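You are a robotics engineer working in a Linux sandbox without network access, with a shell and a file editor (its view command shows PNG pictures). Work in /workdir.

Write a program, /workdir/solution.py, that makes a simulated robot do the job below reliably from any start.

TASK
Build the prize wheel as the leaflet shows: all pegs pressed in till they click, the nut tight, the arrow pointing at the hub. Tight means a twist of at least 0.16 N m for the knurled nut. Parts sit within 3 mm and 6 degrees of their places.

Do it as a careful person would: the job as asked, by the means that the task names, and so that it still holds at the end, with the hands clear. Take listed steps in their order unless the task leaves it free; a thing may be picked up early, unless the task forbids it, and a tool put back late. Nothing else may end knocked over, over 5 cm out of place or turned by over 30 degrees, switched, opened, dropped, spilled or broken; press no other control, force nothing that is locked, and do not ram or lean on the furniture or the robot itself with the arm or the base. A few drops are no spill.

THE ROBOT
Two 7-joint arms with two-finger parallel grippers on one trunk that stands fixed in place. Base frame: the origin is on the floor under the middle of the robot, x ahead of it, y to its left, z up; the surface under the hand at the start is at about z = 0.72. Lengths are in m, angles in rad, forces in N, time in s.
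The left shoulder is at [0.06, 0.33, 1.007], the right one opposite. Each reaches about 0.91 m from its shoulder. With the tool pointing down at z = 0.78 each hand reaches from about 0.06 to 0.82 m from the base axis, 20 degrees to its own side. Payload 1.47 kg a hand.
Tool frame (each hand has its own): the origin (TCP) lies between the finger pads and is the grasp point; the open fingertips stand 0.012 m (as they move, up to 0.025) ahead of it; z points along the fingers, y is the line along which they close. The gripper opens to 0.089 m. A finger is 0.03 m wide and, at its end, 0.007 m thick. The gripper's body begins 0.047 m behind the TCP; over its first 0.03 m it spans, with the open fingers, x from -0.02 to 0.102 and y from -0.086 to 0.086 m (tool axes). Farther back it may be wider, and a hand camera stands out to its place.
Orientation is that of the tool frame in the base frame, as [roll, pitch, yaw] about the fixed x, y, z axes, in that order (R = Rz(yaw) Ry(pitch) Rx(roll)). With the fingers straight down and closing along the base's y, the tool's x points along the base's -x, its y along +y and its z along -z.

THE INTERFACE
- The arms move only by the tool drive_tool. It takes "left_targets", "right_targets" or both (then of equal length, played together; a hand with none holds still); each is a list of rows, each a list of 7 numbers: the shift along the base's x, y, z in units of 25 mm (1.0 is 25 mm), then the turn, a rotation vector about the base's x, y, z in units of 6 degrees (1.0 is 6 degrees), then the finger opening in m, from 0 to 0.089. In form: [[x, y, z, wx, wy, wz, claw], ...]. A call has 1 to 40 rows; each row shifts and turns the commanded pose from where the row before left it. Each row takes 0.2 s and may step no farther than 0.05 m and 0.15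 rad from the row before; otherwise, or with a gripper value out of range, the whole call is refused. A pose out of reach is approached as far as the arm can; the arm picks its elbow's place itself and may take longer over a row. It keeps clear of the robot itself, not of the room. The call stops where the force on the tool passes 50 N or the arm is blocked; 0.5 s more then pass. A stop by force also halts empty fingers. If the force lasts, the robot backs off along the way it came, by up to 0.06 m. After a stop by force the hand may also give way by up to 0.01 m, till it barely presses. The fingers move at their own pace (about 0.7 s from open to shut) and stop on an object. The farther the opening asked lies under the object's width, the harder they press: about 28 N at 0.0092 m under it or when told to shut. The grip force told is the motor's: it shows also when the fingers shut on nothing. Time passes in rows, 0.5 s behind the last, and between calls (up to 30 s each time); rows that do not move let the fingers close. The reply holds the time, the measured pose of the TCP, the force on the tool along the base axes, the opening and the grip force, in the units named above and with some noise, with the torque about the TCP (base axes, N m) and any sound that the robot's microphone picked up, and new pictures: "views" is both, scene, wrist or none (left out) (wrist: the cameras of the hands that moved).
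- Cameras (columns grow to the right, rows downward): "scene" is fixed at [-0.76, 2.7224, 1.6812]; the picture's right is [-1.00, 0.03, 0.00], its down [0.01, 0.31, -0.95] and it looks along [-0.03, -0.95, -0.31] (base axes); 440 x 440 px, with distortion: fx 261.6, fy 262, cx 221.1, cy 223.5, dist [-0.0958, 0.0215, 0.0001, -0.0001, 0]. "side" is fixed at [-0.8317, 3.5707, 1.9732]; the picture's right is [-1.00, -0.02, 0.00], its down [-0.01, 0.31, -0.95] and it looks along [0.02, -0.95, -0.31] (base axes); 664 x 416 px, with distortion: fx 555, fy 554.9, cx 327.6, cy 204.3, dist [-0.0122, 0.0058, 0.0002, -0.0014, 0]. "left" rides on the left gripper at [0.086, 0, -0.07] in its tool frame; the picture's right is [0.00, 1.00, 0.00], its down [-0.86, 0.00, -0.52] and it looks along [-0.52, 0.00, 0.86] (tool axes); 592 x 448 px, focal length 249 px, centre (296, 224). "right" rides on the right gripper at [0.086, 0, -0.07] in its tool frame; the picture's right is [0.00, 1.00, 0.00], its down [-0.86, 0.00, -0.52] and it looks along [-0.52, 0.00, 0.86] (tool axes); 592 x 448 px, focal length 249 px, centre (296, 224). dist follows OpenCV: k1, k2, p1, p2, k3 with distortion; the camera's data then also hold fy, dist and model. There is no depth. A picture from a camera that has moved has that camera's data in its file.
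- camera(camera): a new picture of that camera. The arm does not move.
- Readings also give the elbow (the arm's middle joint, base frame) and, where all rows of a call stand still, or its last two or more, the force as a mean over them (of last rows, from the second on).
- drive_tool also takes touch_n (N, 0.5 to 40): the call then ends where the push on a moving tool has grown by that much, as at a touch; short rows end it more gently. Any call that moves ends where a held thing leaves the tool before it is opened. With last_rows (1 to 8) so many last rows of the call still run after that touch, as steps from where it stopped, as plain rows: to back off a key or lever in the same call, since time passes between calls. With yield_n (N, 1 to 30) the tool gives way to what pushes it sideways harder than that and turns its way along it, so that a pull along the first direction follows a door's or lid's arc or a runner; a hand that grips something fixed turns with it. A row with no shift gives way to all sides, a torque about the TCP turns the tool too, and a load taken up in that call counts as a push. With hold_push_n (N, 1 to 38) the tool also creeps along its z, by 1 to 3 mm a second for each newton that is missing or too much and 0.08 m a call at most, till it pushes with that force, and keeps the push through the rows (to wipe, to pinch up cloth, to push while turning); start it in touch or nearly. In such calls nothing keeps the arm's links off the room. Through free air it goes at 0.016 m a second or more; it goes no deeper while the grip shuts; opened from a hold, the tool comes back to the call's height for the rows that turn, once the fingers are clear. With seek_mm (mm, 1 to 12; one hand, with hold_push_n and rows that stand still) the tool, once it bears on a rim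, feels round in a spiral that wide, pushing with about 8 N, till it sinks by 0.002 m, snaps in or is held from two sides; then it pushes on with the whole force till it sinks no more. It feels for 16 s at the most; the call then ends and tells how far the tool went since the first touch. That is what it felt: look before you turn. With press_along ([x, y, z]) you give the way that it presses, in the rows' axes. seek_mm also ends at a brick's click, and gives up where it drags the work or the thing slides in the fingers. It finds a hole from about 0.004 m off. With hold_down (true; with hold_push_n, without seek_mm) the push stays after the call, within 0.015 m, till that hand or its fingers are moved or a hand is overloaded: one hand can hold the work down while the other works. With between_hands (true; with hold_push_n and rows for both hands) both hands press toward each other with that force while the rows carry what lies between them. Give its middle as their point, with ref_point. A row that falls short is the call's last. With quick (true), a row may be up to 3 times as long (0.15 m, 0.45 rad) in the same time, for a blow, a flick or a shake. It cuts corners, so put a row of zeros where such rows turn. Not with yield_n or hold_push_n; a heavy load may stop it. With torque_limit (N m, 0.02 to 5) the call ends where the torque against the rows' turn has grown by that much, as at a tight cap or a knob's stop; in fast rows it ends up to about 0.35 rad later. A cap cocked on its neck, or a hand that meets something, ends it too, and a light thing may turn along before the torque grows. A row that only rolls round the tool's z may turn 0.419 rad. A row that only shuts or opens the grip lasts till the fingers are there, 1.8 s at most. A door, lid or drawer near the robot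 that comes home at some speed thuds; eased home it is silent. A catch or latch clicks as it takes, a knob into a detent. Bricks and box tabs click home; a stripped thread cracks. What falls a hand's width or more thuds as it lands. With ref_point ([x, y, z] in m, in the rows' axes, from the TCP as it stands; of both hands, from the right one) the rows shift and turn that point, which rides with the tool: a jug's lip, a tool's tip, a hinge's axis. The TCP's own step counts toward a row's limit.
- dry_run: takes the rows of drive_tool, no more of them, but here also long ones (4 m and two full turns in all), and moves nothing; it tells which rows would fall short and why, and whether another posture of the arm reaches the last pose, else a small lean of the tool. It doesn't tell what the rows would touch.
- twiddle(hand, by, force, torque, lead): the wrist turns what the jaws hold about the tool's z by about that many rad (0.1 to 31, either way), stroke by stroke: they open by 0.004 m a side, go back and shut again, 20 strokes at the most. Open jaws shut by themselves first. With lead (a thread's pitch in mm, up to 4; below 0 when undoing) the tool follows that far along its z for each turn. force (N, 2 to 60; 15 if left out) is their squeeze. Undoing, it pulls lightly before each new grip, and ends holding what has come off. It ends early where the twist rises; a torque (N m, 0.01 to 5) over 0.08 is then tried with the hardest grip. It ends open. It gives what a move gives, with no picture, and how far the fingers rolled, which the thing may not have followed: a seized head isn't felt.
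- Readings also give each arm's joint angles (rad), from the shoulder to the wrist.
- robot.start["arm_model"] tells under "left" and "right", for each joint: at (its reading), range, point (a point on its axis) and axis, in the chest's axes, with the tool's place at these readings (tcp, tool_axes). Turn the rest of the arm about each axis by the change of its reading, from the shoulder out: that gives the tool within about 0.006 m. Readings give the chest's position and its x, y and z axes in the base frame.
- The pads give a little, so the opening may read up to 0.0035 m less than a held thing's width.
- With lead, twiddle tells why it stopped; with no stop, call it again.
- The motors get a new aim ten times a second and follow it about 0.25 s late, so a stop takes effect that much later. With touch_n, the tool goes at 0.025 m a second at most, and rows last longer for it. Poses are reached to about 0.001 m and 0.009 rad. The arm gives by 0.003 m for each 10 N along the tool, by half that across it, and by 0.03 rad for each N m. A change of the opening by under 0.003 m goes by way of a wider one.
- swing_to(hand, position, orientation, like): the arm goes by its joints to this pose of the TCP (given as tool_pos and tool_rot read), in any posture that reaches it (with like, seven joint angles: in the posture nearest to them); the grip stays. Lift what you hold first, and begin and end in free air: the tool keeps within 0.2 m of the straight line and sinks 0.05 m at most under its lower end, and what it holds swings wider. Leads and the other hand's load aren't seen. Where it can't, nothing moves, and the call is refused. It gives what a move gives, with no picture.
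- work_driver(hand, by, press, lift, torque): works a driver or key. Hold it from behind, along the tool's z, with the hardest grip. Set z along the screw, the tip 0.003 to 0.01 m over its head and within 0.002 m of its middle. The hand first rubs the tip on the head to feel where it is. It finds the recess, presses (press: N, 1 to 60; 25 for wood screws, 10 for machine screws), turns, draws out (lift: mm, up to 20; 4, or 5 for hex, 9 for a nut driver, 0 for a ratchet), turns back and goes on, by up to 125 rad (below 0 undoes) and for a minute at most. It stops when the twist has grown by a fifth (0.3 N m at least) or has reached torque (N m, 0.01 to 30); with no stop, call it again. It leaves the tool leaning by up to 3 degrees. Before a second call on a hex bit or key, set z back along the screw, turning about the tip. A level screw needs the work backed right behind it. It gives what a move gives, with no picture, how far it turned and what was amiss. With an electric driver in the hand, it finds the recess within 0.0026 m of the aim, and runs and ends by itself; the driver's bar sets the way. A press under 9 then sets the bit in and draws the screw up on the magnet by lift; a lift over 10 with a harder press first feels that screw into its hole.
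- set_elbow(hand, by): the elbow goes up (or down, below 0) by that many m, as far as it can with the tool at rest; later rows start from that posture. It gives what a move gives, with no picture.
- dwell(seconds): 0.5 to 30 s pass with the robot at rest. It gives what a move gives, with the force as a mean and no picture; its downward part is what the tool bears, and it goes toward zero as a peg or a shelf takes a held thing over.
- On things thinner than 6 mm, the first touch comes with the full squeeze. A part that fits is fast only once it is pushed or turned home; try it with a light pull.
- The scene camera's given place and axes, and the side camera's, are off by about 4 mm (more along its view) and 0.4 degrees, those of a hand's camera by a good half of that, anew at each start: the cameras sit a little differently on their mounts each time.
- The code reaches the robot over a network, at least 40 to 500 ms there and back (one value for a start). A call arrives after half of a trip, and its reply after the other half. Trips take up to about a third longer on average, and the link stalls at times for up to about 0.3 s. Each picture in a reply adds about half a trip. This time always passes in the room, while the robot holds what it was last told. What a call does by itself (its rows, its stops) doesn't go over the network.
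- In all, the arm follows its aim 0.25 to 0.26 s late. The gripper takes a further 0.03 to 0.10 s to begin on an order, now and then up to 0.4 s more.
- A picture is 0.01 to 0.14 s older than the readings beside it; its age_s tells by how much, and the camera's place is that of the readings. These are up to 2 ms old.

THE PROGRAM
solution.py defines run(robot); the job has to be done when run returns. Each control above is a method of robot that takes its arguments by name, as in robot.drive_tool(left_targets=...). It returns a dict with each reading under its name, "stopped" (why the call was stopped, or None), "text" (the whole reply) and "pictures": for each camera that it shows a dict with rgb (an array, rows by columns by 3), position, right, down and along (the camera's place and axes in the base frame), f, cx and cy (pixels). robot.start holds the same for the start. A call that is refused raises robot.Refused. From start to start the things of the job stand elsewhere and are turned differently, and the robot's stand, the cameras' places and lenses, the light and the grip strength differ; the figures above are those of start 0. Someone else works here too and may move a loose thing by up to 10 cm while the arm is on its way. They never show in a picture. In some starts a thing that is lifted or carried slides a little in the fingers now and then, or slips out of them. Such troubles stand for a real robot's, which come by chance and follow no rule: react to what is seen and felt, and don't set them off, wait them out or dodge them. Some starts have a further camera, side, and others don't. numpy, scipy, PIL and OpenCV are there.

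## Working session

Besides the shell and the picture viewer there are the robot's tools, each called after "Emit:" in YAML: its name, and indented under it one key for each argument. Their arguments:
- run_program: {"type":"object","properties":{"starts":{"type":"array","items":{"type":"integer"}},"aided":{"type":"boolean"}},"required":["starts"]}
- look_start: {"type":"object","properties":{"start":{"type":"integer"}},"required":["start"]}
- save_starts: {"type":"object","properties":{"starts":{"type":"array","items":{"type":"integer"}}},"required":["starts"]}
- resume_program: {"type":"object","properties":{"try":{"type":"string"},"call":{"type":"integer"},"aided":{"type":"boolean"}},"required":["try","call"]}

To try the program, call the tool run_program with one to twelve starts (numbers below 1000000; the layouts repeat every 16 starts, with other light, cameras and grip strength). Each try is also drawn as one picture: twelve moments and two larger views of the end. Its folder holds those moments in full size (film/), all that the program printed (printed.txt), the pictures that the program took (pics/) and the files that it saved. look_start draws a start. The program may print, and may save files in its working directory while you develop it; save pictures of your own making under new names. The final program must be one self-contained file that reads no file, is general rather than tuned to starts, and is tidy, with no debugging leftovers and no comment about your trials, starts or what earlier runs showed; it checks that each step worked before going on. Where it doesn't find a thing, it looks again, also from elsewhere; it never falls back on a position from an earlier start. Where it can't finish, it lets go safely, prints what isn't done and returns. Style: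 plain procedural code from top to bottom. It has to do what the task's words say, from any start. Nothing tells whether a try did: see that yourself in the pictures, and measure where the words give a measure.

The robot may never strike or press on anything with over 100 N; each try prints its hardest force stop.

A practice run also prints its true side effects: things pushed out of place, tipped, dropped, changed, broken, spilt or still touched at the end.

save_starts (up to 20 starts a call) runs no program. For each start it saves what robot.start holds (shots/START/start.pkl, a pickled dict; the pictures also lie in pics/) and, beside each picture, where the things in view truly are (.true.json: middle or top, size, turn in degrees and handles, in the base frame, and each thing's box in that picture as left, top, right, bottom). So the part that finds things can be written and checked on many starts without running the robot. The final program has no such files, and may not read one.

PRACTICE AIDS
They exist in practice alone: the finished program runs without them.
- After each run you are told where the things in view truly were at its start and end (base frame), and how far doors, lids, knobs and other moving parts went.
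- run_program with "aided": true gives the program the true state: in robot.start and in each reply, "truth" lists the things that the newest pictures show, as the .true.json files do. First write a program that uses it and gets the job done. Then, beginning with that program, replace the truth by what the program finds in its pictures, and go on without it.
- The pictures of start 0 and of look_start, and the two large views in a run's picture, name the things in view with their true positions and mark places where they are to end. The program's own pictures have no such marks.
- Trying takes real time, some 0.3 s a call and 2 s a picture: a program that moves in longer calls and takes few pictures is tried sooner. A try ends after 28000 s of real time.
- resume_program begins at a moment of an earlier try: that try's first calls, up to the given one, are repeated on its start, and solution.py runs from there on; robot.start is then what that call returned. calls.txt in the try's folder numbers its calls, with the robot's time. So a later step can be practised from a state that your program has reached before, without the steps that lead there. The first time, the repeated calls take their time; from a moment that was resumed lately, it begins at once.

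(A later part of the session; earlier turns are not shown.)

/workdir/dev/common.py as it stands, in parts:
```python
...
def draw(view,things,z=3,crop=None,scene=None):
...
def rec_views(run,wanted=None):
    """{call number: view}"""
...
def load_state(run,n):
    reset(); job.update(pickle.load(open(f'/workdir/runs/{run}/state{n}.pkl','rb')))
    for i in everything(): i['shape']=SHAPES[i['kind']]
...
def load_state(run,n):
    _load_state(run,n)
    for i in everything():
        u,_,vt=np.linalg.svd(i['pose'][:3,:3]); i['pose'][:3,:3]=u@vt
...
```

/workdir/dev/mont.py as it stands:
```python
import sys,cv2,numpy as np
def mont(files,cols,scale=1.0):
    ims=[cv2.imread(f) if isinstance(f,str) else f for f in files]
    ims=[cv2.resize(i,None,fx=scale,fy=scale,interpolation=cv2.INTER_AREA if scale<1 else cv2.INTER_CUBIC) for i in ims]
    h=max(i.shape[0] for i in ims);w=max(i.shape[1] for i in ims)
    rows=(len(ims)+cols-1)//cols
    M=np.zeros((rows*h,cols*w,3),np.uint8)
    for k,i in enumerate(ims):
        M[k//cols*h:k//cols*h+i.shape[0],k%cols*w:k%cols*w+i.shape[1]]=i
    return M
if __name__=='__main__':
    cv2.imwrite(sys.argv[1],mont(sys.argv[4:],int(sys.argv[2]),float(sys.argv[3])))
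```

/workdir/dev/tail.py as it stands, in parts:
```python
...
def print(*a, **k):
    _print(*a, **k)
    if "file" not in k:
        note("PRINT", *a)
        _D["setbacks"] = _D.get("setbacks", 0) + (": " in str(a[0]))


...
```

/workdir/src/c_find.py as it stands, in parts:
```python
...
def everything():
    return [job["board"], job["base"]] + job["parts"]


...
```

Emit:
run_program:
  starts: [0,7,2,5,8,10,12,13]
  aided: true

```text
start 0: the program ran to its end; ended at 819 s after 620 calls; force stops 0; side effects: none; picture: runs/014_start0/film.png
truly, at the start (base frame, m): brass bush middle [0.717, 0.23, 0.738], turned -161.0 degrees; numbered wheel middle [0.514, 0.363, 0.748], turned -132.0 degrees; pointer post middle [0.49, -0.19, 0.769], turned -90.0 degrees; arrow pointer middle [0.672, -0.307, 0.736], turned -117.0 degrees; wheel peg middle [0.416, -0.011, 0.738], turned -13.0 degrees; wheel peg middle [0.53, -0.065, 0.75], turned -90.0 degrees; wheel peg middle [0.605, -0.062, 0.75], turned -141.0 degrees; wheel peg middle [0.665, -0.069, 0.75], turned 2.0 degrees; wheel peg middle [0.412, -0.144, 0.738], turned 75.0 degrees; wheel peg middle [0.547, -0.086, 0.739], turned -58.0 degrees; wheel peg middle [0.565, -0.152, 0.75], turned -157.0 degrees; wheel peg middle [0.677, -0.098, 0.75], turned 105.0 degrees; knurled nut middle [0.623, -0.181, 0.739], turned -8.0 degrees; prize wheel base middle [0.588, 0.09, 0.771], turned -90.0 degrees; brown job board middle [0.61, 0.09, 0.732], turned -90.0 degrees
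truly, at the end (base frame, m): numbered wheel middle [0.564, 0.09, 0.78], turned -92.0 degrees; pointer post middle [0.686, 0.09, 0.789], turned -90.0 degrees; arrow pointer middle [0.66, 0.091, 0.82], turned -90.0 degrees; wheel peg middle [0.512, 0.146, 0.784], turned -6.0 degrees; wheel peg middle [0.64, 0.088, 0.784], turned -111.0 degrees; wheel peg middle [0.567, 0.166, 0.784], turned -127.0 degrees; wheel peg middle [0.488, 0.093, 0.784], turned 14.0 degrees; wheel peg middle [0.62, 0.142, 0.783], turned 79.0 degrees; wheel peg middle [0.509, 0.039, 0.784], turned 93.0 degrees; wheel peg middle [0.562, 0.015, 0.784], turned -159.0 degrees; wheel peg middle [0.616, 0.035, 0.784], turned 107.0 degrees; knurled nut middle [0.564, 0.091, 0.805], turned -1.0 degrees; brown mailer front wall middle [0.555, 0.525, 0.521], turned to 0.0 degrees (shut 90.0, open 0.0)
truly, parts that move: brown mailer right front ear turns from 90 (shut) to 0 (open) degrees: -0 at the start, -0 to -0 on the way, -0 at the end; brown mailer front wall turns from 90 (shut) to 0 (open) degrees: 0 at the start, 0 to 0 on the way, 0 at the end; brown mailer back wall turns from 90 (shut) to 0 (open) degrees: -0 at the start, -0 to -0 on the way, -0 at the end; brown mailer lid turns from 90 (shut) to 0 (open) degrees: -0 at the start, -0 to -0 on the way, -0 at the end
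bush fitted
wheel fitted
nut fitted
peg fitted
peg fitted
peg fitted
peg fitted
peg fitted
peg fitted
peg fitted
Setback: the peg isn't where it was
peg fitted
post fitted
arrow fitted
The prize wheel is built.

start 7: the program ran to its end; ended at 990 s after 653 calls; force stops 0; side effects: none; picture: runs/014_start7/film.png
truly, at the start (base frame, m): brass bush middle [0.432, -0.054, 0.733], turned 155.0 degrees; numbered wheel middle [0.519, 0.255, 0.748], turned -179.0 degrees; pointer post middle [0.49, -0.29, 0.769], turned -90.0 degrees; arrow pointer middle [0.618, -0.379, 0.739], turned 94.0 degrees; wheel peg middle [0.461, -0.197, 0.75], turned 103.0 degrees; wheel peg middle [0.53, -0.165, 0.75], turned -90.0 degrees; wheel peg middle [0.622, -0.131, 0.75], turned -5.0 degrees; wheel peg middle [0.654, -0.136, 0.75], turned 50.0 degrees; wheel peg middle [0.444, -0.255, 0.75], turned -176.0 degrees; wheel peg middle [0.5, -0.226, 0.75], turned 84.0 degrees; wheel peg middle [0.585, -0.22, 0.75], turned -90.0 degrees; wheel peg middle [0.667, -0.217, 0.75], turned -134.0 degrees; knurled nut middle [0.594, -0.279, 0.739], turned -33.0 degrees; prize wheel base middle [0.587, -0.01, 0.771], turned -90.0 degrees; brown job board middle [0.61, -0.01, 0.732], turned -90.0 degrees
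truly, at the end (base frame, m): numbered wheel middle [0.562, -0.008, 0.78], turned -92.0 degrees; pointer post middle [0.684, -0.009, 0.789], turned 0.0 degrees; arrow pointer middle [0.658, -0.009, 0.82], turned -90.0 degrees; wheel peg middle [0.564, 0.068, 0.784], turned 98.0 degrees; wheel peg middle [0.638, -0.01, 0.784], turned -80.0 degrees; wheel peg middle [0.487, -0.006, 0.784], turned -11.0 degrees; wheel peg middle [0.507, -0.06, 0.784], turned 37.0 degrees; wheel peg middle [0.617, 0.044, 0.784], turned 170.0 degrees; wheel peg middle [0.51, 0.047, 0.784], turned 80.0 degrees; wheel peg middle [0.614, -0.063, 0.784], turned -85.0 degrees; wheel peg middle [0.56, -0.084, 0.785], turned -130.0 degrees; knurled nut middle [0.562, -0.008, 0.805], turned -26.0 degrees; brown mailer left front ear middle [0.556, 0.546, 0.521], turned to -0.0 degrees (shut 90.0, open 0.0)
truly, parts that move: brown mailer front wall turns from 90 (shut) to 0 (open) degrees: 0 at the start, 0 to 0 on the way, 0 at the end; brown mailer left front ear turns from 90 (shut) to 0 (open) degrees: -0 at the start, -0 to -0 on the way, -0 at the end
bush fitted
wheel fitted
nut fitted
peg fitted
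peg fitted
peg fitted
peg fitted
peg fitted
peg fitted
peg fitted
peg fitted
post fitted
Setback: the fingers are empty
Setback: the fingers are empty
arrow fitted
The prize wheel is built.

start 2: the program ran to its end; ended at 747 s after 516 calls; force stops 0; side effects: none; picture: runs/014_start2/film.png
truly, at the start (base frame, m): brass bush middle [0.683, 0.373, 0.738], turned -33.0 degrees; numbered wheel middle [0.513, 0.349, 0.748], turned -77.0 degrees; pointer post middle [0.49, -0.19, 0.769], turned -90.0 degrees; arrow pointer middle [0.666, -0.284, 0.743], turned -166.0 degrees; wheel peg middle [0.473, -0.05, 0.75], turned 134.0 degrees; wheel peg middle [0.547, -0.089, 0.75], turned -64.0 degrees; wheel peg middle [0.585, -0.065, 0.75], turned -90.0 degrees; wheel peg middle [0.629, -0.084, 0.75], turned 47.0 degrees; wheel peg middle [0.463, -0.133, 0.75], turned 6.0 degrees; wheel peg middle [0.508, -0.126, 0.75], turned -85.0 degrees; wheel peg middle [0.585, -0.12, 0.75], turned -90.0 degrees; wheel peg middle [0.693, -0.136, 0.75], turned 81.0 degrees; knurled nut middle [0.555, -0.173, 0.739], turned 155.0 degrees; prize wheel base middle [0.588, 0.09, 0.771], turned -90.0 degrees; brown job board middle [0.61, 0.09, 0.732], turned -90.0 degrees
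truly, at the end (base frame, m): brass bush middle [0.565, 0.089, 0.758], turned -21.0 degrees; numbered wheel middle [0.565, 0.09, 0.78], turned -91.0 degrees; pointer post middle [0.687, 0.089, 0.789], turned -90.0 degrees; arrow pointer middle [0.66, 0.089, 0.821], turned -90.0 degrees; wheel peg middle [0.489, 0.091, 0.784], turned 124.0 degrees; wheel peg middle [0.619, 0.143, 0.784], turned -77.0 degrees; wheel peg middle [0.564, 0.014, 0.784], turned -92.0 degrees; wheel peg middle [0.511, 0.037, 0.784], turned 28.0 degrees; wheel peg middle [0.566, 0.166, 0.784], turned -13.0 degrees; wheel peg middle [0.641, 0.089, 0.784], turned -91.0 degrees; wheel peg middle [0.618, 0.036, 0.783], turned -93.0 degrees; wheel peg middle [0.512, 0.144, 0.784], turned 69.0 degrees; knurled nut middle [0.565, 0.09, 0.805], turned -125.0 degrees; brown mailer front wall middle [0.555, 0.525, 0.521], turned to 0.0 degrees (shut 90.0, open 0.0)
truly, parts that move: brown mailer front wall turns from 90 (shut) to 0 (open) degrees: 0 at the start, 0 to 0 on the way, 0 at the end
bush fitted
wheel fitted
nut fitted
peg fitted
peg fitted
peg fitted
peg fitted
peg fitted
peg fitted
peg fitted
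peg fitted
post fitted
arrow fitted
The prize wheel is built.

start 5: the program ran to its end; ended at 171 s after 94 calls; force stops 0; side effects: none; picture: runs/014_start5/film.png
truly, at the start (base frame, m): brass bush middle [0.694, 0.275, 0.738], turned 93.0 degrees; numbered wheel middle [0.498, 0.404, 0.748], turned -167.0 degrees; pointer post middle [0.49, -0.14, 0.769], turned -90.0 degrees; arrow pointer middle [0.656, -0.215, 0.739], turned 33.0 degrees; wheel peg middle [0.415, 0.038, 0.738], turned -165.0 degrees; wheel peg middle [0.548, -0.028, 0.75], turned 87.0 degrees; wheel peg middle [0.585, -0.015, 0.75], turned -90.0 degrees; wheel peg middle [0.688, -0.038, 0.75], turned 38.0 degrees; wheel peg middle [0.421, -0.081, 0.726], turned -88.0 degrees; wheel peg middle [0.549, -0.09, 0.75], turned -126.0 degrees; wheel peg middle [0.598, -0.082, 0.75], turned -68.0 degrees; wheel peg middle [0.628, -0.1, 0.75], turned -75.0 degrees; knurled nut middle [0.57, -0.14, 0.739], turned -90.0 degrees; prize wheel base middle [0.588, 0.14, 0.771], turned -90.0 degrees; brown job board middle [0.61, 0.14, 0.732], turned -90.0 degrees
truly, at the end (base frame, m): brass bush middle [0.565, 0.14, 0.758], turned 128.0 degrees; numbered wheel middle [0.497, 0.404, 0.748], turned -167.0 degrees; pointer post middle [0.49, -0.14, 0.769], turned -90.0 degrees; arrow pointer middle [0.656, -0.215, 0.739], turned 33.0 degrees; wheel peg middle [0.415, 0.038, 0.738], turned -165.0 degrees; wheel peg middle [0.548, -0.028, 0.75], turned 87.0 degrees; wheel peg middle [0.585, -0.015, 0.75], turned -90.0 degrees; wheel peg middle [0.688, -0.038, 0.75], turned 38.0 degrees; wheel peg middle [0.421, -0.081, 0.726], turned -88.0 degrees; wheel peg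 middle [0.549, -0.09, 0.75], turned -126.0 degrees; wheel peg middle [0.598, -0.082, 0.75], turned -68.0 degrees; wheel peg middle [0.628, -0.1, 0.75], turned -75.0 degrees; knurled nut middle [0.57, -0.14, 0.739], turned -90.0 degrees; prize wheel base middle [0.588, 0.14, 0.771], turned -90.0 degrees; brown job board middle [0.61, 0.14, 0.732], turned -90.0 degrees
Setback: the fingers are empty
Setback: the fingers are empty
Setback: the bush isn't where it was
bush fitted
Setback: the fingers are empty
debug stop

start 8: the program ran to its end; ended at 741 s after 560 calls; force stops 0; side effects: none; picture: runs/014_start8/film.png
truly, at the start (base frame, m): brass bush middle [0.754, 0.209, 0.738], turned 69.0 degrees; numbered wheel middle [0.596, 0.382, 0.748], turned 104.0 degrees; pointer post middle [0.49, -0.14, 0.769], turned -90.0 degrees; arrow pointer middle [0.747, -0.111, 0.739], turned -154.0 degrees; wheel peg middle [0.454, -0.037, 0.75], turned -95.0 degrees; wheel peg middle [0.491, -0.022, 0.75], turned 39.0 degrees; wheel peg middle [0.545, -0.022, 0.75], turned -141.0 degrees; wheel peg middle [0.673, -0.003, 0.75], turned -144.0 degrees; wheel peg middle [0.456, -0.12, 0.75], turned 177.0 degrees; wheel peg middle [0.513, -0.105, 0.75], turned -4.0 degrees; wheel peg middle [0.565, -0.072, 0.75], turned 31.0 degrees; wheel peg middle [0.689, -0.117, 0.75], turned 3.0 degrees; knurled nut middle [0.59, -0.135, 0.739], turned -55.0 degrees; prize wheel base middle [0.588, 0.14, 0.771], turned -90.0 degrees; brown job board middle [0.61, 0.14, 0.732], turned -90.0 degrees
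truly, at the end (base frame, m): brass bush middle [0.562, 0.145, 0.758], turned 89.0 degrees; numbered wheel middle [0.562, 0.145, 0.78], turned -103.0 degrees; pointer post middle [0.49, -0.14, 0.769], turned -90.0 degrees; arrow pointer middle [0.747, -0.11, 0.739], turned -154.0 degrees; wheel peg middle [0.626, -0.141, 0.75], turned -101.0 degrees; wheel peg middle [0.491, -0.022, 0.75], turned 39.0 degrees; wheel peg middle [0.545, -0.022, 0.75], turned -141.0 degrees; wheel peg middle [0.565, -0.139, 0.75], turned -155.0 degrees; wheel peg middle [0.456, -0.12, 0.75], turned 177.0 degrees; wheel peg middle [0.707, -0.02, 0.75], turned 115.0 degrees; wheel peg middle [0.565, -0.072, 0.75], turned 31.0 degrees; wheel peg middle [0.544, 0.071, 0.784], turned -11.0 degrees; knurled nut middle [0.562, 0.145, 0.805], turned -55.0 degrees; prize wheel base middle [0.584, 0.145, 0.771], turned -91.0 degrees; brown job board middle [0.61, 0.14, 0.732], turned -90.0 degrees
Setback: the fingers are empty
bush fitted
wheel fitted
nut fitted
peg fitted
Setback: the peg won't go home
Setback: the peg won't go home
Setback: the peg won't go home
debug stop

start 10: the program ran to its end; ended at 553 s after 427 calls; force stops 0; side effects: none; picture: runs/014_start10/film.png
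truly, at the start (base frame, m): brass bush middle [0.695, 0.223, 0.738], turned 78.0 degrees; numbered wheel middle [0.491, 0.24, 0.748], turned -141.0 degrees; pointer post middle [0.49, -0.29, 0.769], turned -90.0 degrees; arrow pointer middle [0.646, -0.417, 0.734], turned -15.0 degrees; wheel peg middle [0.471, -0.135, 0.75], turned -69.0 degrees; wheel peg middle [0.504, -0.171, 0.75], turned -177.0 degrees; wheel peg middle [0.567, -0.144, 0.75], turned 8.0 degrees; wheel peg middle [0.643, -0.141, 0.75], turned -36.0 degrees; wheel peg middle [0.433, -0.218, 0.738], turned 124.0 degrees; wheel peg middle [0.535, -0.243, 0.75], turned 106.0 degrees; wheel peg middle [0.582, -0.188, 0.75], turned 115.0 degrees; wheel peg middle [0.671, -0.214, 0.75], turned -54.0 degrees; knurled nut middle [0.57, -0.29, 0.739], turned -90.0 degrees; prize wheel base middle [0.587, -0.01, 0.771], turned -90.0 degrees; brown job board middle [0.61, -0.01, 0.732], turned -90.0 degrees
truly, at the end (base frame, m): brass bush middle [0.565, -0.011, 0.758], turned 72.0 degrees; numbered wheel middle [0.564, -0.011, 0.78], turned -89.0 degrees; pointer post middle [0.687, -0.011, 0.789], turned 0.0 degrees; arrow pointer middle [0.66, -0.011, 0.821], turned -91.0 degrees; wheel peg middle [0.512, -0.065, 0.784], turned -67.0 degrees; wheel peg middle [0.51, 0.042, 0.784], turned -178.0 degrees; wheel peg middle [0.488, -0.012, 0.785], turned 11.0 degrees; wheel peg middle [0.64, -0.01, 0.784], turned -34.0 degrees; wheel peg middle [0.565, -0.087, 0.784], turned 117.0 degrees; wheel peg middle [0.563, 0.065, 0.784], turned 101.0 degrees; wheel peg middle [0.619, -0.064, 0.784], turned 115.0 degrees; wheel peg middle [0.617, 0.044, 0.784], turned -58.0 degrees; knurled nut middle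 [0.565, -0.011, 0.805], turned -91.0 degrees
truly, parts that move: brown mailer front wall turns from 90 (shut) to 0 (open) degrees: 0 at the start, 0 to 0 on the way, 0 at the end
bush fitted
wheel fitted
nut fitted
peg fitted
peg fitted
peg fitted
peg fitted
peg fitted
peg fitted
peg fitted
peg fitted
post fitted
arrow fitted
The prize wheel is built.

start 12: the program ran to its end; ended at 744 s after 462 calls; force stops 0; side effects: none; picture: runs/014_start12/film.png
truly, at the start (base frame, m): numbered wheel middle [0.508, 0.422, 0.748], turned 103.0 degrees; pointer post middle [0.49, -0.14, 0.769], turned -90.0 degrees; arrow pointer middle [0.707, -0.248, 0.739], turned 2.0 degrees; wheel peg middle [0.445, -0.035, 0.75], turned 153.0 degrees; wheel peg middle [0.53, -0.015, 0.75], turned -90.0 degrees; wheel peg middle [0.596, -0.041, 0.75], turned -145.0 degrees; wheel peg middle [0.617, -0.005, 0.75], turned 46.0 degrees; wheel peg middle [0.475, -0.07, 0.75], turned -90.0 degrees; wheel peg middle [0.53, -0.07, 0.75], turned -90.0 degrees; wheel peg middle [0.585, -0.07, 0.75], turned -90.0 degrees; wheel peg middle [0.64, -0.07, 0.75], turned -90.0 degrees; knurled nut middle [0.57, -0.14, 0.739], turned -90.0 degrees; prize wheel base middle [0.588, 0.14, 0.771], turned -90.0 degrees; brown job board middle [0.61, 0.14, 0.732], turned -90.0 degrees; scrap tray middle [0.635, -0.215, 0.546], turned -90.0 degrees
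truly, at the end (base frame, m): numbered wheel middle [0.565, 0.14, 0.78], turned -91.0 degrees; pointer post middle [0.687, 0.14, 0.789], turned -90.0 degrees; arrow pointer middle [0.66, 0.14, 0.821], turned -90.0 degrees; wheel peg middle [0.619, 0.193, 0.784], turned 156.0 degrees; wheel peg middle [0.566, 0.216, 0.784], turned -89.0 degrees; wheel peg middle [0.512, 0.194, 0.784], turned -142.0 degrees; wheel peg middle [0.618, 0.086, 0.784], turned 33.0 degrees; wheel peg middle [0.641, 0.139, 0.784], turned -92.0 degrees; wheel peg middle [0.564, 0.064, 0.784], turned -83.0 degrees; wheel peg middle [0.489, 0.141, 0.784], turned -87.0 degrees; wheel peg middle [0.511, 0.087, 0.784], turned -103.0 degrees; knurled nut middle [0.565, 0.14, 0.805], turned -81.0 degrees; brown mailer front wall middle [0.555, 0.575, 0.521], turned to 0.0 degrees (shut 90.0, open 0.0); brown mailer right front ear middle [0.556, 0.453, 0.521], turned to -0.0 degrees (shut 90.0, open 0.0)
truly, parts that move: brown mailer right front ear turns from 90 (shut) to 0 (open) degrees: -0 at the start, -0 to -0 on the way, -0 at the end; brown mailer front wall turns from 90 (shut) to 0 (open) degrees: 0 at the start, 0 to 0 on the way, 0 at the end
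bush fitted
wheel fitted
Setback: the nut isn't where it was
nut fitted
peg fitted
peg fitted
peg fitted
peg fitted
peg fitted
peg fitted
peg fitted
peg fitted
post fitted
arrow fitted
The prize wheel is built.

start 13: the program ran to its end; ended at 750 s after 464 calls; force stops 0; side effects: none; picture: runs/014_start13/film.png
truly, at the start (base frame, m): brass bush middle [0.69, 0.299, 0.738], turned -5.0 degrees; numbered wheel middle [0.529, 0.288, 0.748], turned -81.0 degrees; pointer post middle [0.49, -0.24, 0.769], turned -90.0 degrees; arrow pointer middle [0.659, -0.334, 0.739], turned 53.0 degrees; wheel peg middle [0.463, -0.088, 0.75], turned -157.0 degrees; wheel peg middle [0.562, -0.088, 0.75], turned 70.0 degrees; wheel peg middle [0.585, -0.139, 0.75], turned -3.0 degrees; wheel peg middle [0.706, -0.093, 0.75], turned 98.0 degrees; wheel peg middle [0.475, -0.17, 0.75], turned -90.0 degrees; wheel peg middle [0.525, -0.194, 0.75], turned 54.0 degrees; wheel peg middle [0.621, -0.183, 0.75], turned -85.0 degrees; wheel peg middle [0.714, -0.186, 0.75], turned 153.0 degrees; knurled nut middle [0.622, -0.262, 0.739], turned -118.0 degrees; prize wheel base middle [0.588, 0.04, 0.771], turned -90.0 degrees; brown job board middle [0.61, 0.04, 0.732], turned -90.0 degrees
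truly, at the end (base frame, m): numbered wheel middle [0.565, 0.038, 0.78], turned -90.0 degrees; pointer post middle [0.686, 0.039, 0.789], turned -89.0 degrees; arrow pointer middle [0.66, 0.039, 0.821], turned -90.0 degrees; wheel peg middle [0.511, -0.016, 0.784], turned -150.0 degrees; wheel peg middle [0.565, -0.038, 0.784], turned 76.0 degrees; wheel peg middle [0.619, -0.015, 0.784], turned 6.0 degrees; wheel peg middle [0.641, 0.039, 0.784], turned 100.0 degrees; wheel peg middle [0.618, 0.092, 0.784], turned -89.0 degrees; wheel peg middle [0.564, 0.114, 0.784], turned 60.0 degrees; wheel peg middle [0.489, 0.038, 0.784], turned -87.0 degrees; wheel peg middle [0.511, 0.091, 0.784], turned 169.0 degrees; knurled nut middle [0.564, 0.038, 0.805], turned -112.0 degrees; brown mailer front wall middle [0.555, 0.475, 0.521], turned to 0.0 degrees (shut 90.0, open 0.0)
truly, parts that move: brown mailer front wall turns from 90 (shut) to 0 (open) degrees: 0 at the start, 0 to 0 on the way, 0 at the end; brown mailer back wall turns from 90 (shut) to 0 (open) degrees: -0 at the start, -0 to -0 on the way, -0 at the end
bush fitted
Setback: the wheel isn't where it was
wheel fitted
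nut fitted
peg fitted
peg fitted
peg fitted
peg fitted
peg fitted
peg fitted
peg fitted
peg fitted
post fitted
Setback: the arrow isn't where it was
arrow fitted
The prize wheel is built.
```

```bash
cd /workdir; cat dev/brief.sh; grep -n '=====\|PRINT' runs/014_start8/log.txt; grep -n '=====\|PRINT' runs/014_start5/log.txt
```

```text
#!/bin/bash
# brief.sh run [from-call] [to-call]
awk -v a=${2:-0} -v b=${3:-99999} '/^  #/{n=substr($1,2)+0} n>=a && n<=b' /workdir/runs/$1/log.txt | grep -v '^seed\|^base\|^stock' | cut -c1-${W:-170}
60:===== bush call 21 cpu 40
71:PRINT Setback: the fingers are empty
88:===== bush call 35 cpu 44
120:PRINT bush fitted
121:===== wheel call 50 cpu 45
288:PRINT wheel fitted
289:===== nut call 129 cpu 47
393:PRINT nut fitted
394:===== peg call 196 cpu 49
438:PRINT peg fitted
439:===== peg call 219 cpu 52
664:PRINT Setback: the peg won't go home
687:===== peg call 332 cpu 61
886:PRINT Setback: the peg won't go home
909:===== peg call 432 cpu 70
1163:PRINT Setback: the peg won't go home
1186:PRINT debug stop
47:===== bush call 21 cpu 31
58:PRINT Setback: the fingers are empty
71:===== bush call 36 cpu 34
81:PRINT Setback: the fingers are empty
94:===== bush call 50 cpu 37
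100:PRINT Setback: the bush isn't where it was
114:===== bush call 60 cpu 41
153:PRINT bush fitted
154:===== wheel call 79 cpu 42
165:PRINT Setback: the fingers are empty
176:PRINT debug stop
```

```bash
cd /workdir && W=190 dev/brief.sh 014_start8 219 275 | grep -v '^miss' | cut -c1-190
```

```text
  #219 362.2 drive r 5  [0.563  0.0639 0.8575] [-179.5    1.    44.4] F [0.6, -0.9, 0.1] g 0.0249 0.1 
PRINT peg fitted
===== peg call 219 cpu 52
plan peg right cost 0.35 to seat 0 lean 4 pitch 4
  #220 366.0 drive r 5 {'quick': True} [ 0.6729 -0.005   0.8168] [179.9  -3.5  45.8] F [0.7, -0.3, -0.1] g 0.0249 0.1 
  #221 camera r pic 25
      truth: arrow [ 0.747 -0.11   0.739] T0 y-154.0 err[ 2.2 -1.7 -0. ]
hover peg 0.79 [-0.02  1.35  0.  ]
  #222 367.3 drive r 1  [ 0.6727 -0.0059  0.8024] [179.7  -4.2  46.4] F [0.3, -0.2, 0.9] g 0.0249 0.0 
  #223 369.7 drive r 8 {'touch_n': 4} [ 0.6708 -0.0038  0.7733] [-179.9   -4.    45.8] F [1.1, 0.7, 0.3] g 0.0249 0.1 
  #224 370.6 drive r 1  [ 0.6717 -0.0039  0.7715] [-179.9   -4.    46.3] F [-0.1, 0.0, -1.2] g 0.0249 0.1 
  #225 371.7 drive r 1  [ 0.6717 -0.0039  0.7715] [-179.9   -4.1   46.3] F [0.4, 0.4, 0.2] g 0.0127 20.5 
gripped peg 0.0127 20.5 [-0.   0.7 19.5]
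  #226 375.1 drive r 12  [0.6163 0.0854 0.8279] [179.9  -4.3  44.1] F [0.2, -0.5, -0.5] g 0.0127 19.7 
  #227 camera r pic 26
      truth: arrow [ 0.747 -0.11   0.739] T0 y-154.0 err[ 2.2 -1.7 -0. ]; HELD peg [0.618 0.087 0.807] T0 y-146.0 err[-0.4 -0.4  0. ]
in hand peg 0.48 [-0.4  -0.04 -0.19] [ 0.  -0.1  0. ]
in hand peg 0.77 [ 0.51  0.07 -1.45] [-0.   1.5 -0. ]
wheel 0.55 549 [0.5647 0.142  0.764 ] -91.3
seat [0.6172 0.087  0.765 ] [ 0.36 -0.11 -0.44]
  #228 376.7 drive r 1  [0.616  0.0849 0.8158] [-179.9   -2.3   44.1] F [-0.3, -0.3, 0.0] g 0.0127 20.6 
  #229 377.8 drive r 1  [0.6169 0.0862 0.8132] [-179.9   -2.4   44.1] F [0.7, -0.3, 0.0] g 0.0127 19.8 
  #230 379.1 drive r 3  [0.6168 0.086  0.813 ] [-179.9   -2.3   44.1] F [0.3, -0.2, 1.1] g 0.0127 19.9 
  #231 380.0 drive r 1  [0.618  0.0873 0.809 ] [-179.9   -2.5   44.1] F [0.2, 0.1, 4.6] g 0.0127 19.9 
plunge depth 2.6 [-1.2 -1.2]
  #232 381.0 drive r 1  [0.6168 0.0873 0.8248] [-179.6   -2.4   44. ] F [-0.5, 0.7, -1.6] g 0.0127 20.0 
  #233 camera r pic 27
      truth: arrow [ 0.747 -0.11   0.739] T0 y-154.0 err[ 2.2 -1.7 -0. ]; HELD peg [0.618 0.088 0.805] T2 y-146.0 err[-0.5  0.1  0.3]
in hand peg 0.62 [-0.29  0.1  -0.19] [ 0.   0.1 -0. ]
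in hand peg 0.52 [3.63 0.1  0.9 ] [ 0.  10.5 -0. ]
wheel 0.6 544 [0.5647 0.1416 0.764 ] -91.3
seat [0.6172 0.0867 0.765 ] [-0.01 -0.16 -0.28]
  #234 382.6 drive r 1  [0.6164 0.086  0.8158] [-180.    -2.8   43.5] F [-0.3, 0.5, 0.6] g 0.0127 19.8 
  #235 383.5 drive r 1  [0.6171 0.0853 0.8132] [-179.7   -2.5   43.8] F [-1.8, -1.8, 4.0] g 0.0127 20.6 
  #236 384.4 drive r 1  [0.6172 0.0852 0.8123] [-179.7   -2.6   43.8] F [-0.6, 0.1, 0.2] g 0.0127 20.2 
  #237 385.3 drive r 1  [0.617  0.0853 0.8123] [-180.    -2.1   43.9] F [-0.6, 0.4, -0.1] g 0.0127 19.9 
  #238 386.2 drive r 1  [0.6173 0.086  0.8125] [179.6  -3.   43.8] F [0.4, -1.0, -0.1] g 0.0127 19.7 
  #239 387.1 drive r 1  [0.6158 0.0866 0.8128] [179.8  -2.3  43.9] F [0.6, 0.4, 0.3] g 0.0127 19.6 
  #240 388.0 drive r 1  [0.6171 0.0863 0.8128] [179.3  -2.6  44.3] F [-0.5, 0.2, -0.3] g 0.0127 19.3 
  #241 388.9 drive r 1  [0.6159 0.0866 0.8129] [179.4  -2.6  43.9] F [0.0, 0.9, 1.0] g 0.0127 20.1 
  #242 390.2 drive r 3  [0.616  0.0865 0.8129] [179.4  -2.6  43.8] F [0.4, 0.4, -0.1] g 0.0127 19.3 
  #243 391.1 drive r 1  [0.6173 0.0881 0.8116] [179.4  -3.   43.8] F [-0.3, 0.6, 6.2] g 0.0127 20.0 
plunge depth 0.0 [-0.7 -2. ]
  #244 392.0 drive r 1  [0.6166 0.0859 0.8221] [179.4  -2.5  43.9] F [-0.3, 0.3, -0.2] g 0.0127 19.5 
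  #245 camera r pic 28
      truth: arrow [ 0.747 -0.11   0.739] T0 y-154.0 err[ 2.2 -1.7 -0. ]; HELD peg [0.617 0.087 0.801] T1 y-147.0 err[ 0.4 -0.8  1.8]; peg [0.558 0.066 0.784] T1 y-5.0 err[ 5.  -0.3 -0.4]
in hand peg 0.69 [ 0.35 -0.1   0.14] [-0.   0.1 -0. ]
in hand peg 0.72 [ 1.65 -0.1   1.34] [-0.  5.  0.]
wheel 0.54 521 [0.5648 0.1419 0.764 ] -94.8
seat [0.6139 0.0838 0.765 ] [ 0.35 -0.12 -0.52]
  #246 393.5 drive r 1  [0.6138 0.0821 0.8163] [-179.7   -2.5   40.6] F [-0.4, -0.7, -0.1] g 0.0127 20.2 
  #247 394.4 drive r 1  [0.6138 0.0833 0.8133] [-179.6   -2.4   40.6] F [-0.6, 0.0, 0.2] g 0.0127 19.6 
  #248 395.3 drive r 1  [0.6135 0.0833 0.8123] [-179.7   -2.4   40.1] F [-0.6, 0.4, 1.1] g 0.0127 20.4 
  #249 396.2 drive r 1  [0.6131 0.0823 0.8124] [179.6  -2.3  40.2] F [0.1, 0.8, 0.3] g 0.0127 19.5 
  #250 397.1 drive r 1  [0.6131 0.0824 0.8125] [179.6  -2.3  40.7] F [0.4, 0.1, -1.0] g 0.0127 19.6 
  #251 398.4 drive r 3  [0.6132 0.0823 0.8125] [179.6  -2.3  40.7] F [-0.2, 0.1, 0.7] g 0.0127 19.8 
  #252 399.3 drive r 1  [0.6139 0.083  0.8114] [179.6  -2.8  40.6] F [-0.4, 0.1, 7.9] g 0.0127 19.8 
plunge depth 0.1 [-0.5 -0.5]
  #253 400.4 drive r 1  [0.613  0.0822 0.8215] [179.6  -2.3  40.7] F [0.3, 0.1, 0.3] g 0.0127 20.0 
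  #254 camera r pic 29
      truth: arrow [ 0.747 -0.11   0.739] T0 y-154.0 err[ 2.2 -1.7 -0. ]; HELD peg [0.614 0.083 0.801] T1 y-150.0 err[-0.1 -0.3  1.1]
in hand peg 0.67 [-0.03  0.03 -0.06] [-0.   0.1 -0. ]
in hand peg 0.69 [ 0.2   0.02 -0.24] [-0.   0.3 -0. ]
wheel 0.52 524 [0.5648 0.1422 0.764 ] -93.5
seat [0.6152 0.0853 0.765 ] [ 0.3  -0.15 -0.71]
  #255 401.8 drive r 1  [0.6154 0.0846 0.8149] [-180.    -2.1   41.6] F [-0.2, 0.2, 0.7] g 0.0127 19.9 
  #256 402.7 drive r 1  [0.6152 0.0857 0.8127] [-180.    -2.1   41.6] F [0.0, 0.9, 1.0] g 0.0127 19.8 
  #257 403.6 drive r 1  [0.6153 0.0855 0.8129] [-180.    -2.1   41.6] F [-0.5, 0.7, -0.2] g 0.0127 19.9 
  #258 404.5 drive r 1  [0.6157 0.0842 0.8122] [-179.2   -2.3   41.5] F [1.6, 0.2, 0.7] g 0.0127 19.7 
  #259 405.5 drive r 1  [0.6138 0.0851 0.8126] [-179.9   -2.1   41.7] F [-0.4, 1.5, 0.1] g 0.0127 20.6 
  #260 406.4 drive r 1  [0.6152 0.0847 0.8122] [-179.9   -2.    41.7] F [0.1, 0.9, 0.2] g 0.0127 20.0 
  #261 407.3 drive r 1  [0.6155 0.0855 0.8127] [-179.6   -2.5   41.7] F [1.2, -0.6, 0.5] g 0.0127 19.8 
  #262 408.2 drive r 1  [0.6154 0.0857 0.8122] [-179.6   -2.5   41.7] F [0.4, 0.7, 0.5] g 0.0127 19.5 
  #263 409.1 drive r 1  [0.6148 0.0844 0.8118] [-179.9   -2.6   41.7] F [0.8, 1.0, 0.2] g 0.0127 19.7 
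  #264 410.0 drive r 1  [0.6149 0.0843 0.8119] [180.   -2.7  41.7] F [0.1, -0.1, -0.1] g 0.0127 19.9 
  #265 410.9 drive r 1  [0.615  0.0857 0.8129] [-179.6   -2.4   41.7] F [0.1, 0.6, -0.3] g 0.0127 19.8 
  #266 411.8 drive r 1  [0.6147 0.0848 0.812 ] [-179.9   -2.    41.7] F [-0.4, -0.7, 0.9] g 0.0127 19.8 
  #267 412.7 drive r 1  [0.6149 0.0847 0.8121] [-179.9   -2.    41.7] F [-0.1, -0.1, 0.5] g 0.0127 19.3 
  #268 414.0 drive r 3  [0.6149 0.0847 0.8122] [-179.9   -2.    41.7] F [-0.5, 0.9, 0.8] g 0.0127 20.0 
  #269 414.9 drive r 1  [0.6162 0.0865 0.8113] [-180.    -2.6   41.7] F [-0.3, 0.6, 7.0] g 0.0127 19.9 
plunge depth -0.1 [-1.1 -1.5]
  #270 416.0 drive r 1  [0.6148 0.0854 0.8227] [-179.9   -2.3   41.7] F [-0.2, 0.7, 0.8] g 0.0127 19.8 
  #271 camera r pic 30
      truth: arrow [ 0.747 -0.11   0.739] T0 y-154.0 err[ 2.2 -1.7 -0. ]; HELD peg [0.615 0.086 0.802] T2 y-148.0 err[ 0.6 -0.   1.4]; peg [0.563 0.066 0.784] T1 y-2.0 err[-2.8  0.4 -0.4]
in hand peg 0.68 [ 0.14 -0.14  0.11] [-0.  -0.1 -0. ]
in hand peg 0.69 [-0.06 -0.18  0.31] [-0.1 -0.4 -0. ]
wheel 0.55 528 [0.5645 0.1424 0.764 ] -91.0
seat [0.6173 0.0878 0.765 ] [ 0.12 -0.09 -0.5 ]
  #272 417.6 drive r 1  [0.6163 0.087  0.8155] [-179.9   -2.4   44. ] F [-0.1, -0.3, 0.4] g 0.0127 19.9 
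  #273 418.5 drive r 1  [0.6168 0.0858 0.8125] [-179.9   -2.4   44. ] F [1.6, -0.6, 0.1] g 0.0127 20.3 
  #274 419.4 drive r 1  [0.6167 0.0861 0.8128] [179.9  -2.4  44.5] F [0.7, -1.7, 0.8] g 0.0127 19.7 
  #275 420.3 drive r 1  [0.6166 0.0855 0.8123] [-179.6   -2.5   44.4] F [1.6, -1.8, 0.2] g 0.0127 19.6 
```

```bash
cd /workdir && grep -h '^rig' runs/014_start*/log.txt | cut -c1-260; for s in 8 0 2 7 10 12 13; do echo "start $s"; grep -h 'plunge\|=====\|PRINT Set' runs/014_start$s/log.txt | awk '/=====/{printf "\n%s:",$2} /plunge/{printf " %s",$3} /PRINT/{printf " SETBACK"}' | tr '\n' ' '; echo; done
```

```text
rig [(array([0.6093, 0.0903, 0.732 ]), np.float64(0.61)), (array([0.6092, 0.09  , 0.732 ]), np.float64(0.57))] {'right': array([ 0.1, -1.7,  0.8, -4.5, -0.2,  0.9]), 'left': array([-0.1, -0.4,  1.6, -4.8,  2.6,  1.6])}
rig [(array([ 0.6088, -0.0109,  0.732 ]), np.float64(0.65)), (array([ 0.6093, -0.0115,  0.732 ]), np.float64(0.62))] {'right': array([-0.6, -1.4, -5.7, -3.1,  1.6,  1.5]), 'left': array([-0.6,  0.4,  1.4, -1. , -0.7, -1.6])}
rig [(array([0.6107, 0.1397, 0.732 ]), np.float64(0.57)), (array([0.6106, 0.1392, 0.732 ]), np.float64(0.58))] {'right': array([-0.9,  1. , -0.1,  1.1, -0.4, -2.8]), 'left': array([ 2.6, -0.9, -3.8, -2.8,  1.2, -0.3])}
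rig [(array([0.6099, 0.0392, 0.732 ]), np.float64(0.61)), (array([0.6097, 0.0392, 0.732 ]), np.float64(0.59))] {'right': array([-0.2, -1.7, -0.9, -3.2, -5.1, -5.1]), 'left': array([ 0.3,  1.1,  3.7, -0.3, -2.1, -1.9])}
rig [(array([0.6105, 0.0889, 0.732 ]), np.float64(0.62)), (array([0.6104, 0.0889, 0.732 ]), np.float64(0.59))] {'right': array([ 3.7, -1.2,  2. , -4.3, -0.2, -2. ]), 'left': array([-1.9, -0.3,  3.3,  0.3, -2.6, -1.3])}
rig [(array([0.6097, 0.1406, 0.732 ]), np.float64(0.66)), (array([0.6102, 0.14  , 0.732 ]), np.float64(0.61))] {'right': array([-1.6, -1.8, -1.2, -1.2, -0.4, -0.7]), 'left': array([ 1.4,  0.3, -1.4, -4.3,  2.4,  0.1])}
rig [(array([ 0.6092, -0.0094,  0.732 ]), np.float64(0.64)), (array([ 0.61  , -0.0088,  0.732 ]), np.float64(0.51))] {'right': array([ 0.7, -1.2,  3.2,  1.2, -2.6, -2.5]), 'left': array([-3.9,  0.6,  1. , -4.4,  2.9,  3.5])}
rig [(array([0.6101, 0.1395, 0.732 ]), np.float64(0.65)), (array([0.6114, 0.1375, 0.732 ]), np.float64(0.47))] {'right': array([-0.6,  2. , -1.6, -1.7, -1.9, -2.4]), 'left': array([ 0.1, -0.1,  1.8, -2.5,  0.2, -4.9])}
start 8
 bush: SETBACK bush: 7.0 wheel: 6.5 5.9 nut: 5.2 peg: 3.0 peg: 2.6 0.0 0.1 -0.1 2.4 2.9 -0.4 0.3 0.2 SETBACK peg: 0.2 2.3 2.8 0.3 2.6 2.5 2.6 0.7 1.1 SETBACK peg: 2.6 0.3 0.6 2.1 2.9 0.6 2.2 -0.2 -0.1 SETBACK
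start 0
 bush: 6.9 wheel: 6.3 nut: 5.4 peg: 2.1 4.2 peg: 0.9 1.1 3.6 peg: 1.5 3.3 peg: 2.0 1.5 1.4 4.7 peg: 3.7 peg: 3.7 peg: 1.8 1.9 2.0 3.8 peg: peg: peg: SETBACK peg: 5.7 peg: 2.0 1.6 4.0 post: 1.9 1.5 arrow: arrow: 6.6
start 2
 bush: 5.8 wheel: 6.3 nut: 4.8 peg: 3.1 peg: 4.1 peg: 3.6 peg: 1.7 4.0 peg: 2.5 4.0 peg: 3.6 peg: 2.4 4.2 peg: 1.6 3.4 post: 1.3 1.9 arrow: 6.9
start 7
 bush: 4.9 wheel: -0.1 0.3 nut: 6.0 peg: 4.0 peg: 1.0 0.8 0.8 0.9 3.0 1.6 3.4 peg: 2.7 1.0 0.8 0.7 1.3 3.3 peg: 1.7 3.2 peg: 4.9 peg: 2.2 4.7 peg: 1.9 4.1 peg: 4.5 post: 0.5 0.7 arrow: SETBACK arrow: arrow: SETBACK arrow: 4.3
start 10
 bush: 6.0 wheel: 5.7 nut: 5.6 peg: 4.0 peg: 3.5 peg: 1.9 0.9 3.8 peg: 3.7 peg: 3.5 peg: 3.8 peg: 1.7 1.7 1.7 3.9 peg: 4.2 post: 5.9 arrow: 5.4
start 12
 bush: 5.9 wheel: 6.4 nut: SETBACK nut: 5.3 peg: 1.4 0.9 3.9 peg: 4.3 peg: 0.9 3.4 peg: 3.6 peg: 2.1 4.1 peg: 1.3 3.7 peg: 4.8 peg: 4.0 post: 2.1 6.0 arrow: arrow: 5.5
start 13
 bush: 6.4 wheel: SETBACK wheel: 5.6 nut: 5.8 peg: 3.7 peg: 4.0 peg: 4.3 peg: 4.1 peg: 4.1 peg: 3.5 peg: 4.4 peg: 1.9 4.2 post: 5.8 arrow: SETBACK arrow: arrow: 5.8
```

```bash
cd /workdir && cat dev/common.py; ls dev
```

```text
import sys,glob,pickle,json,time,numpy as np,cv2
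sys.path.insert(0,'/workdir/dev')
from mont import mont
np.set_printoptions(precision=4,suppress=True,linewidth=170)
for _f in sorted(glob.glob('/workdir/src/*.py')): exec(compile(open(_f).read(),_f,'exec'),globals())
def load(run):
    return pickle.load(open(f'/workdir/runs/{run}/pics.pkl','rb'))
SURV=[f'008_start{s}' for s in(4,5,7,11,12,18,38,42)]
def views_of(pics):
    return [dict(make_view(P,P['hand'],frame(*P['tool']),P['gap']),name=P['name'],rgb=P['rgb'],truth=P.get('truth')) for P in pics]
def reset(): job.clear(); job['mount']={h:np.zeros(6) for h in HANDS}
def draw(view,things,z=3,crop=None,scene=None):
    im=cv2.resize(np.clip(view['image'],0,255).astype(np.uint8)[:,:,::-1] if 'rgb' not in view else view['rgb'][:,:,::-1],None,fx=z,fy=z,interpolation=cv2.INTER_CUBIC)
    C=camera_of(view)
    for t in things:
        o=outline(t,view,C,things if scene is None else scene)
        for u in o['pixels']: cv2.circle(im,tuple(((u+.5)*z*8-4).round().astype(int)),5,(0,255,0),-1,cv2.LINE_8,3)
    if crop is not None:
        c=(project(view,C,np.array([crop[0]],float))[0][0]+.5)*z; r=int(crop[1]*z)
        im=cv2.getRectSubPix(im,(2*r,2*r),(float(c[0]),float(c[1])))
    return im
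KIND={'arrow pointer':'arrow','brass bush':'bush','knurled nut':'nut','numbered wheel':'wheel','pointer post':'post','wheel peg':'peg'}
def truths(views):
    return list({(t['name'],tuple(t['centre'])):t for v in views for t in v['truth'] or []}.values())
def from_truth(t):
    k=KIND.get(t['name'])
    if not k: return None
    R=about('z',t['yaw']-90 if k=='arrow' else t['yaw'] if k=='wheel' else 0)
    it=thing(k,frame((0,0,0),R)); it['pose'][:3,3]=np.array(t['centre'])-R@it['shape']['middle']; it['tilt']=t['tilt']; return it
def silhouette(it,v):
    m=np.zeros(v['image'].shape[:2],np.uint8); C=camera_of(v)
    for b in it['shape']['solids']:
        px,loc=project(v,C,carry(it['pose'],b['corners']))
        if loc[:,2].min()<0.02: continue
        cv2.fillConvexPoly(m,cv2.convexHull((px*8).round().astype(np.int32)),1,cv2.LINE_8,3)
    return m
def records(run):
    out=[]
    with open(f'/workdir/runs/{run}/record.pkl','rb') as f:
        while True:
            try: out.append(pickle.load(f))
            except (EOFError,pickle.UnpicklingError): return out
def unslim(r):
    return r if not isinstance(r,dict) else dict(r,pictures={k:dict(p,rgb=cv2.imdecode(p['rgb'],1)) for k,p in r['pictures'].items()})
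def rec_views(run,wanted=None):
    """{call number: view}"""
    V={}; n=-1; last=None
    if "mount" not in job: reset()
    for name,a,r in records(run):
        if not isinstance(r,dict): continue
        n+=1
        if name!='camera': last=r; continue
        if wanted is None or n in wanted:
            h=a['camera']; P=unslim(r)['pictures'][h]
            V[n]=dict(make_view(P,h,frame(last[h+'_tool_pos'],Rotation.from_euler('xyz',last[h+'_tool_rot']).as_matrix()),last[h+'_finger_gap']),rgb=P['rgb'],truth=r.get('truth'),name=n)
    return V
def load_state(run,n):
    reset(); job.update(pickle.load(open(f'/workdir/runs/{run}/state{n}.pkl','rb')))
    for i in everything(): i['shape']=SHAPES[i['kind']]
_load_state=load_state
def load_state(run,n):
    _load_state(run,n)
    for i in everything():
        u,_,vt=np.linalg.svd(i['pose'][:3,:3]); i['pose'][:3,:3]=u@vt
_ls2=load_state
def load_state(run,n):
    _ls2(run,n); job.setdefault('room',0.006)
    R=[r for r in records(run) if isinstance(r[2],dict)]
    job['reply']=[r[2] for r in R[:n+1] if r[0]!='camera'][-1]
brief.sh
build.py
cal.pkl
cal0.py
common.py
ed.py
fix0.pkl
fix1.pkl
fix2.pkl
geo.py
kin.py
lib0.py
lib1.py
lint.py
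list.py
m1.png
m2.png
m3.png
m4.png
m7.png
mc.py
meas.py
meas2.py
meas3.py
mont.py
t1.py
t2.py
t3.py
t4.py
t5.py
tail.py
```

```bash
cd /workdir/dev && cat > /tmp/a.py <<'EOF'
from common import *
run='014_start8'
load_state(run,21)
V=rec_views(run,range(0,21))
print(list(V))
ims=[draw(v,everything(),z=1) for v in V.values()]
cv2.imwrite('/tmp/m.png',mont(ims[:8],3) if True else None)
EOF
cat mont.py; PYTHONPATH=. python /tmp/a.py; W=220 ./brief.sh 014_start8 0 21 | tail -30
```

```text
import sys,cv2,numpy as np
def mont(files,cols,scale=1.0):
    ims=[cv2.imread(f) if isinstance(f,str) else f for f in files]
    ims=[cv2.resize(i,None,fx=scale,fy=scale,interpolation=cv2.INTER_AREA if scale<1 else cv2.INTER_CUBIC) for i in ims]
    h=max(i.shape[0] for i in ims);w=max(i.shape[1] for i in ims)
    rows=(len(ims)+cols-1)//cols
    M=np.zeros((rows*h,cols*w,3),np.uint8)
    for k,i in enumerate(ims):
        M[k//cols*h:k//cols*h+i.shape[0],k%cols*w:k%cols*w+i.shape[1]]=i
    return M
if __name__=='__main__':
    cv2.imwrite(sys.argv[1],mont(sys.argv[4:],int(sys.argv[2]),float(sys.argv[3])))
  #1 2.3 drive r 1  [ 0.4456 -0.2259  1.0848] [ 180.    0. -180.] F [0.7, 0.2, -0.5] g 0.0889 0.0 
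  #2 5.7 swing r 0  [ 0.4802 -0.5602  0.9997] [-179.9    0.1  -19.9] F [-0.3, 0.1, 0.9] g 0.0889 0.1 
  #3 6.6 drive l 1  [0.4519 0.2358 1.0258] [180.   0. 180.] F [0.3, -0.2, 0.2] g 0.0889 0.0 
  #4 10.2 swing l 0  [0.4804 0.5605 0.9996] [-179.9    0.1   20. ] F [-0.2, 0.4, 0.8] g 0.0889 0.0 
  #5 13.0 drive r 8 {'quick': True} [ 0.5587 -0.1401  0.9412] [ 179.7    5.  -102.8] F [-0.1, -0.5, -0.2] g 0.0889 0.1 
  #6 camera r pic 0
  #7 15.8 drive r 8 {'quick': True} [ 0.5982 -0.0713  0.936 ] [-179.7  -20.1  -17.8] F [0.1, 0.2, 0.3] g 0.0889 0.0 
  #8 camera r pic 1
  #9 18.6 drive r 8 {'quick': True} [ 0.5852 -0.0414  0.9367] [179.7 -20.1  72.4] F [0.1, -0.1, 0.2] g 0.0889 0.0 
  #10 camera r pic 2
  #11 21.4 drive r 8 {'quick': True} [ 0.5031 -0.0326  0.9386] [-179.9    5.2  157.3] F [-0.1, -0.2, -0.8] g 0.0889 0.1 
  #12 camera r pic 3
  #13 25.1 drive r 12 {'quick': True} [ 0.4787 -0.5586  0.9491] [-179.9   -0.1  -20.1] F [0.2, -0.3, 0.6] g 0.0889 0.0 
  #14 27.5 drive l 8 {'quick': True} [0.5251 0.3947 0.9384] [-179.8    4.9  130.8] F [-0.2, -0.2, -0.1] g 0.0889 0.2 
  #15 camera l pic 4
  #16 30.3 drive l 8 {'quick': True} [0.5926 0.3526 0.9378] [179.9 -19.8  45.6] F [0.5, -0.4, 0.5] g 0.0889 0.1 
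  #17 camera l pic 5
  #18 33.0 drive l 8 {'quick': True} [0.5943 0.3198 0.9365] [179.8 -20.3 -44.5] F [-0.1, 0.5, 0.0] g 0.0889 0.0 
  #19 camera l pic 6
  #20 35.8 drive l 8 {'quick': True} [0.5256 0.2768 0.9402] [-179.8    5.  -129.3] F [-0.5, 0.3, -1.0] g 0.0889 0.1 
  #21 camera l pic 7
in seat bush []
rig [(array([0.6101, 0.1395, 0.732 ]), np.float64(0.65)), (array([0.6114, 0.1375, 0.732 ]), np.float64(0.47))] {'right': array([-0.6,  2. , -1.6, -1.7, -1.9, -2.4]), 'left': array([ 0.1, -0.1,  1.8, -2.5,  0.2, -4.9])}
===== bush call 21 cpu 40
plan bush left cost 1.69 to seat 0 lean 4 pitch 4Traceback (most recent call last):
  File "/tmp/a.py", line 1, in <module>
    from common import *
  File "/workdir/dev/common.py", line 1, in <module>
    import sys,glob,pickle,json,time,numpy as np,cv2
ModuleNotFoundError: No module named 'cv2'
```

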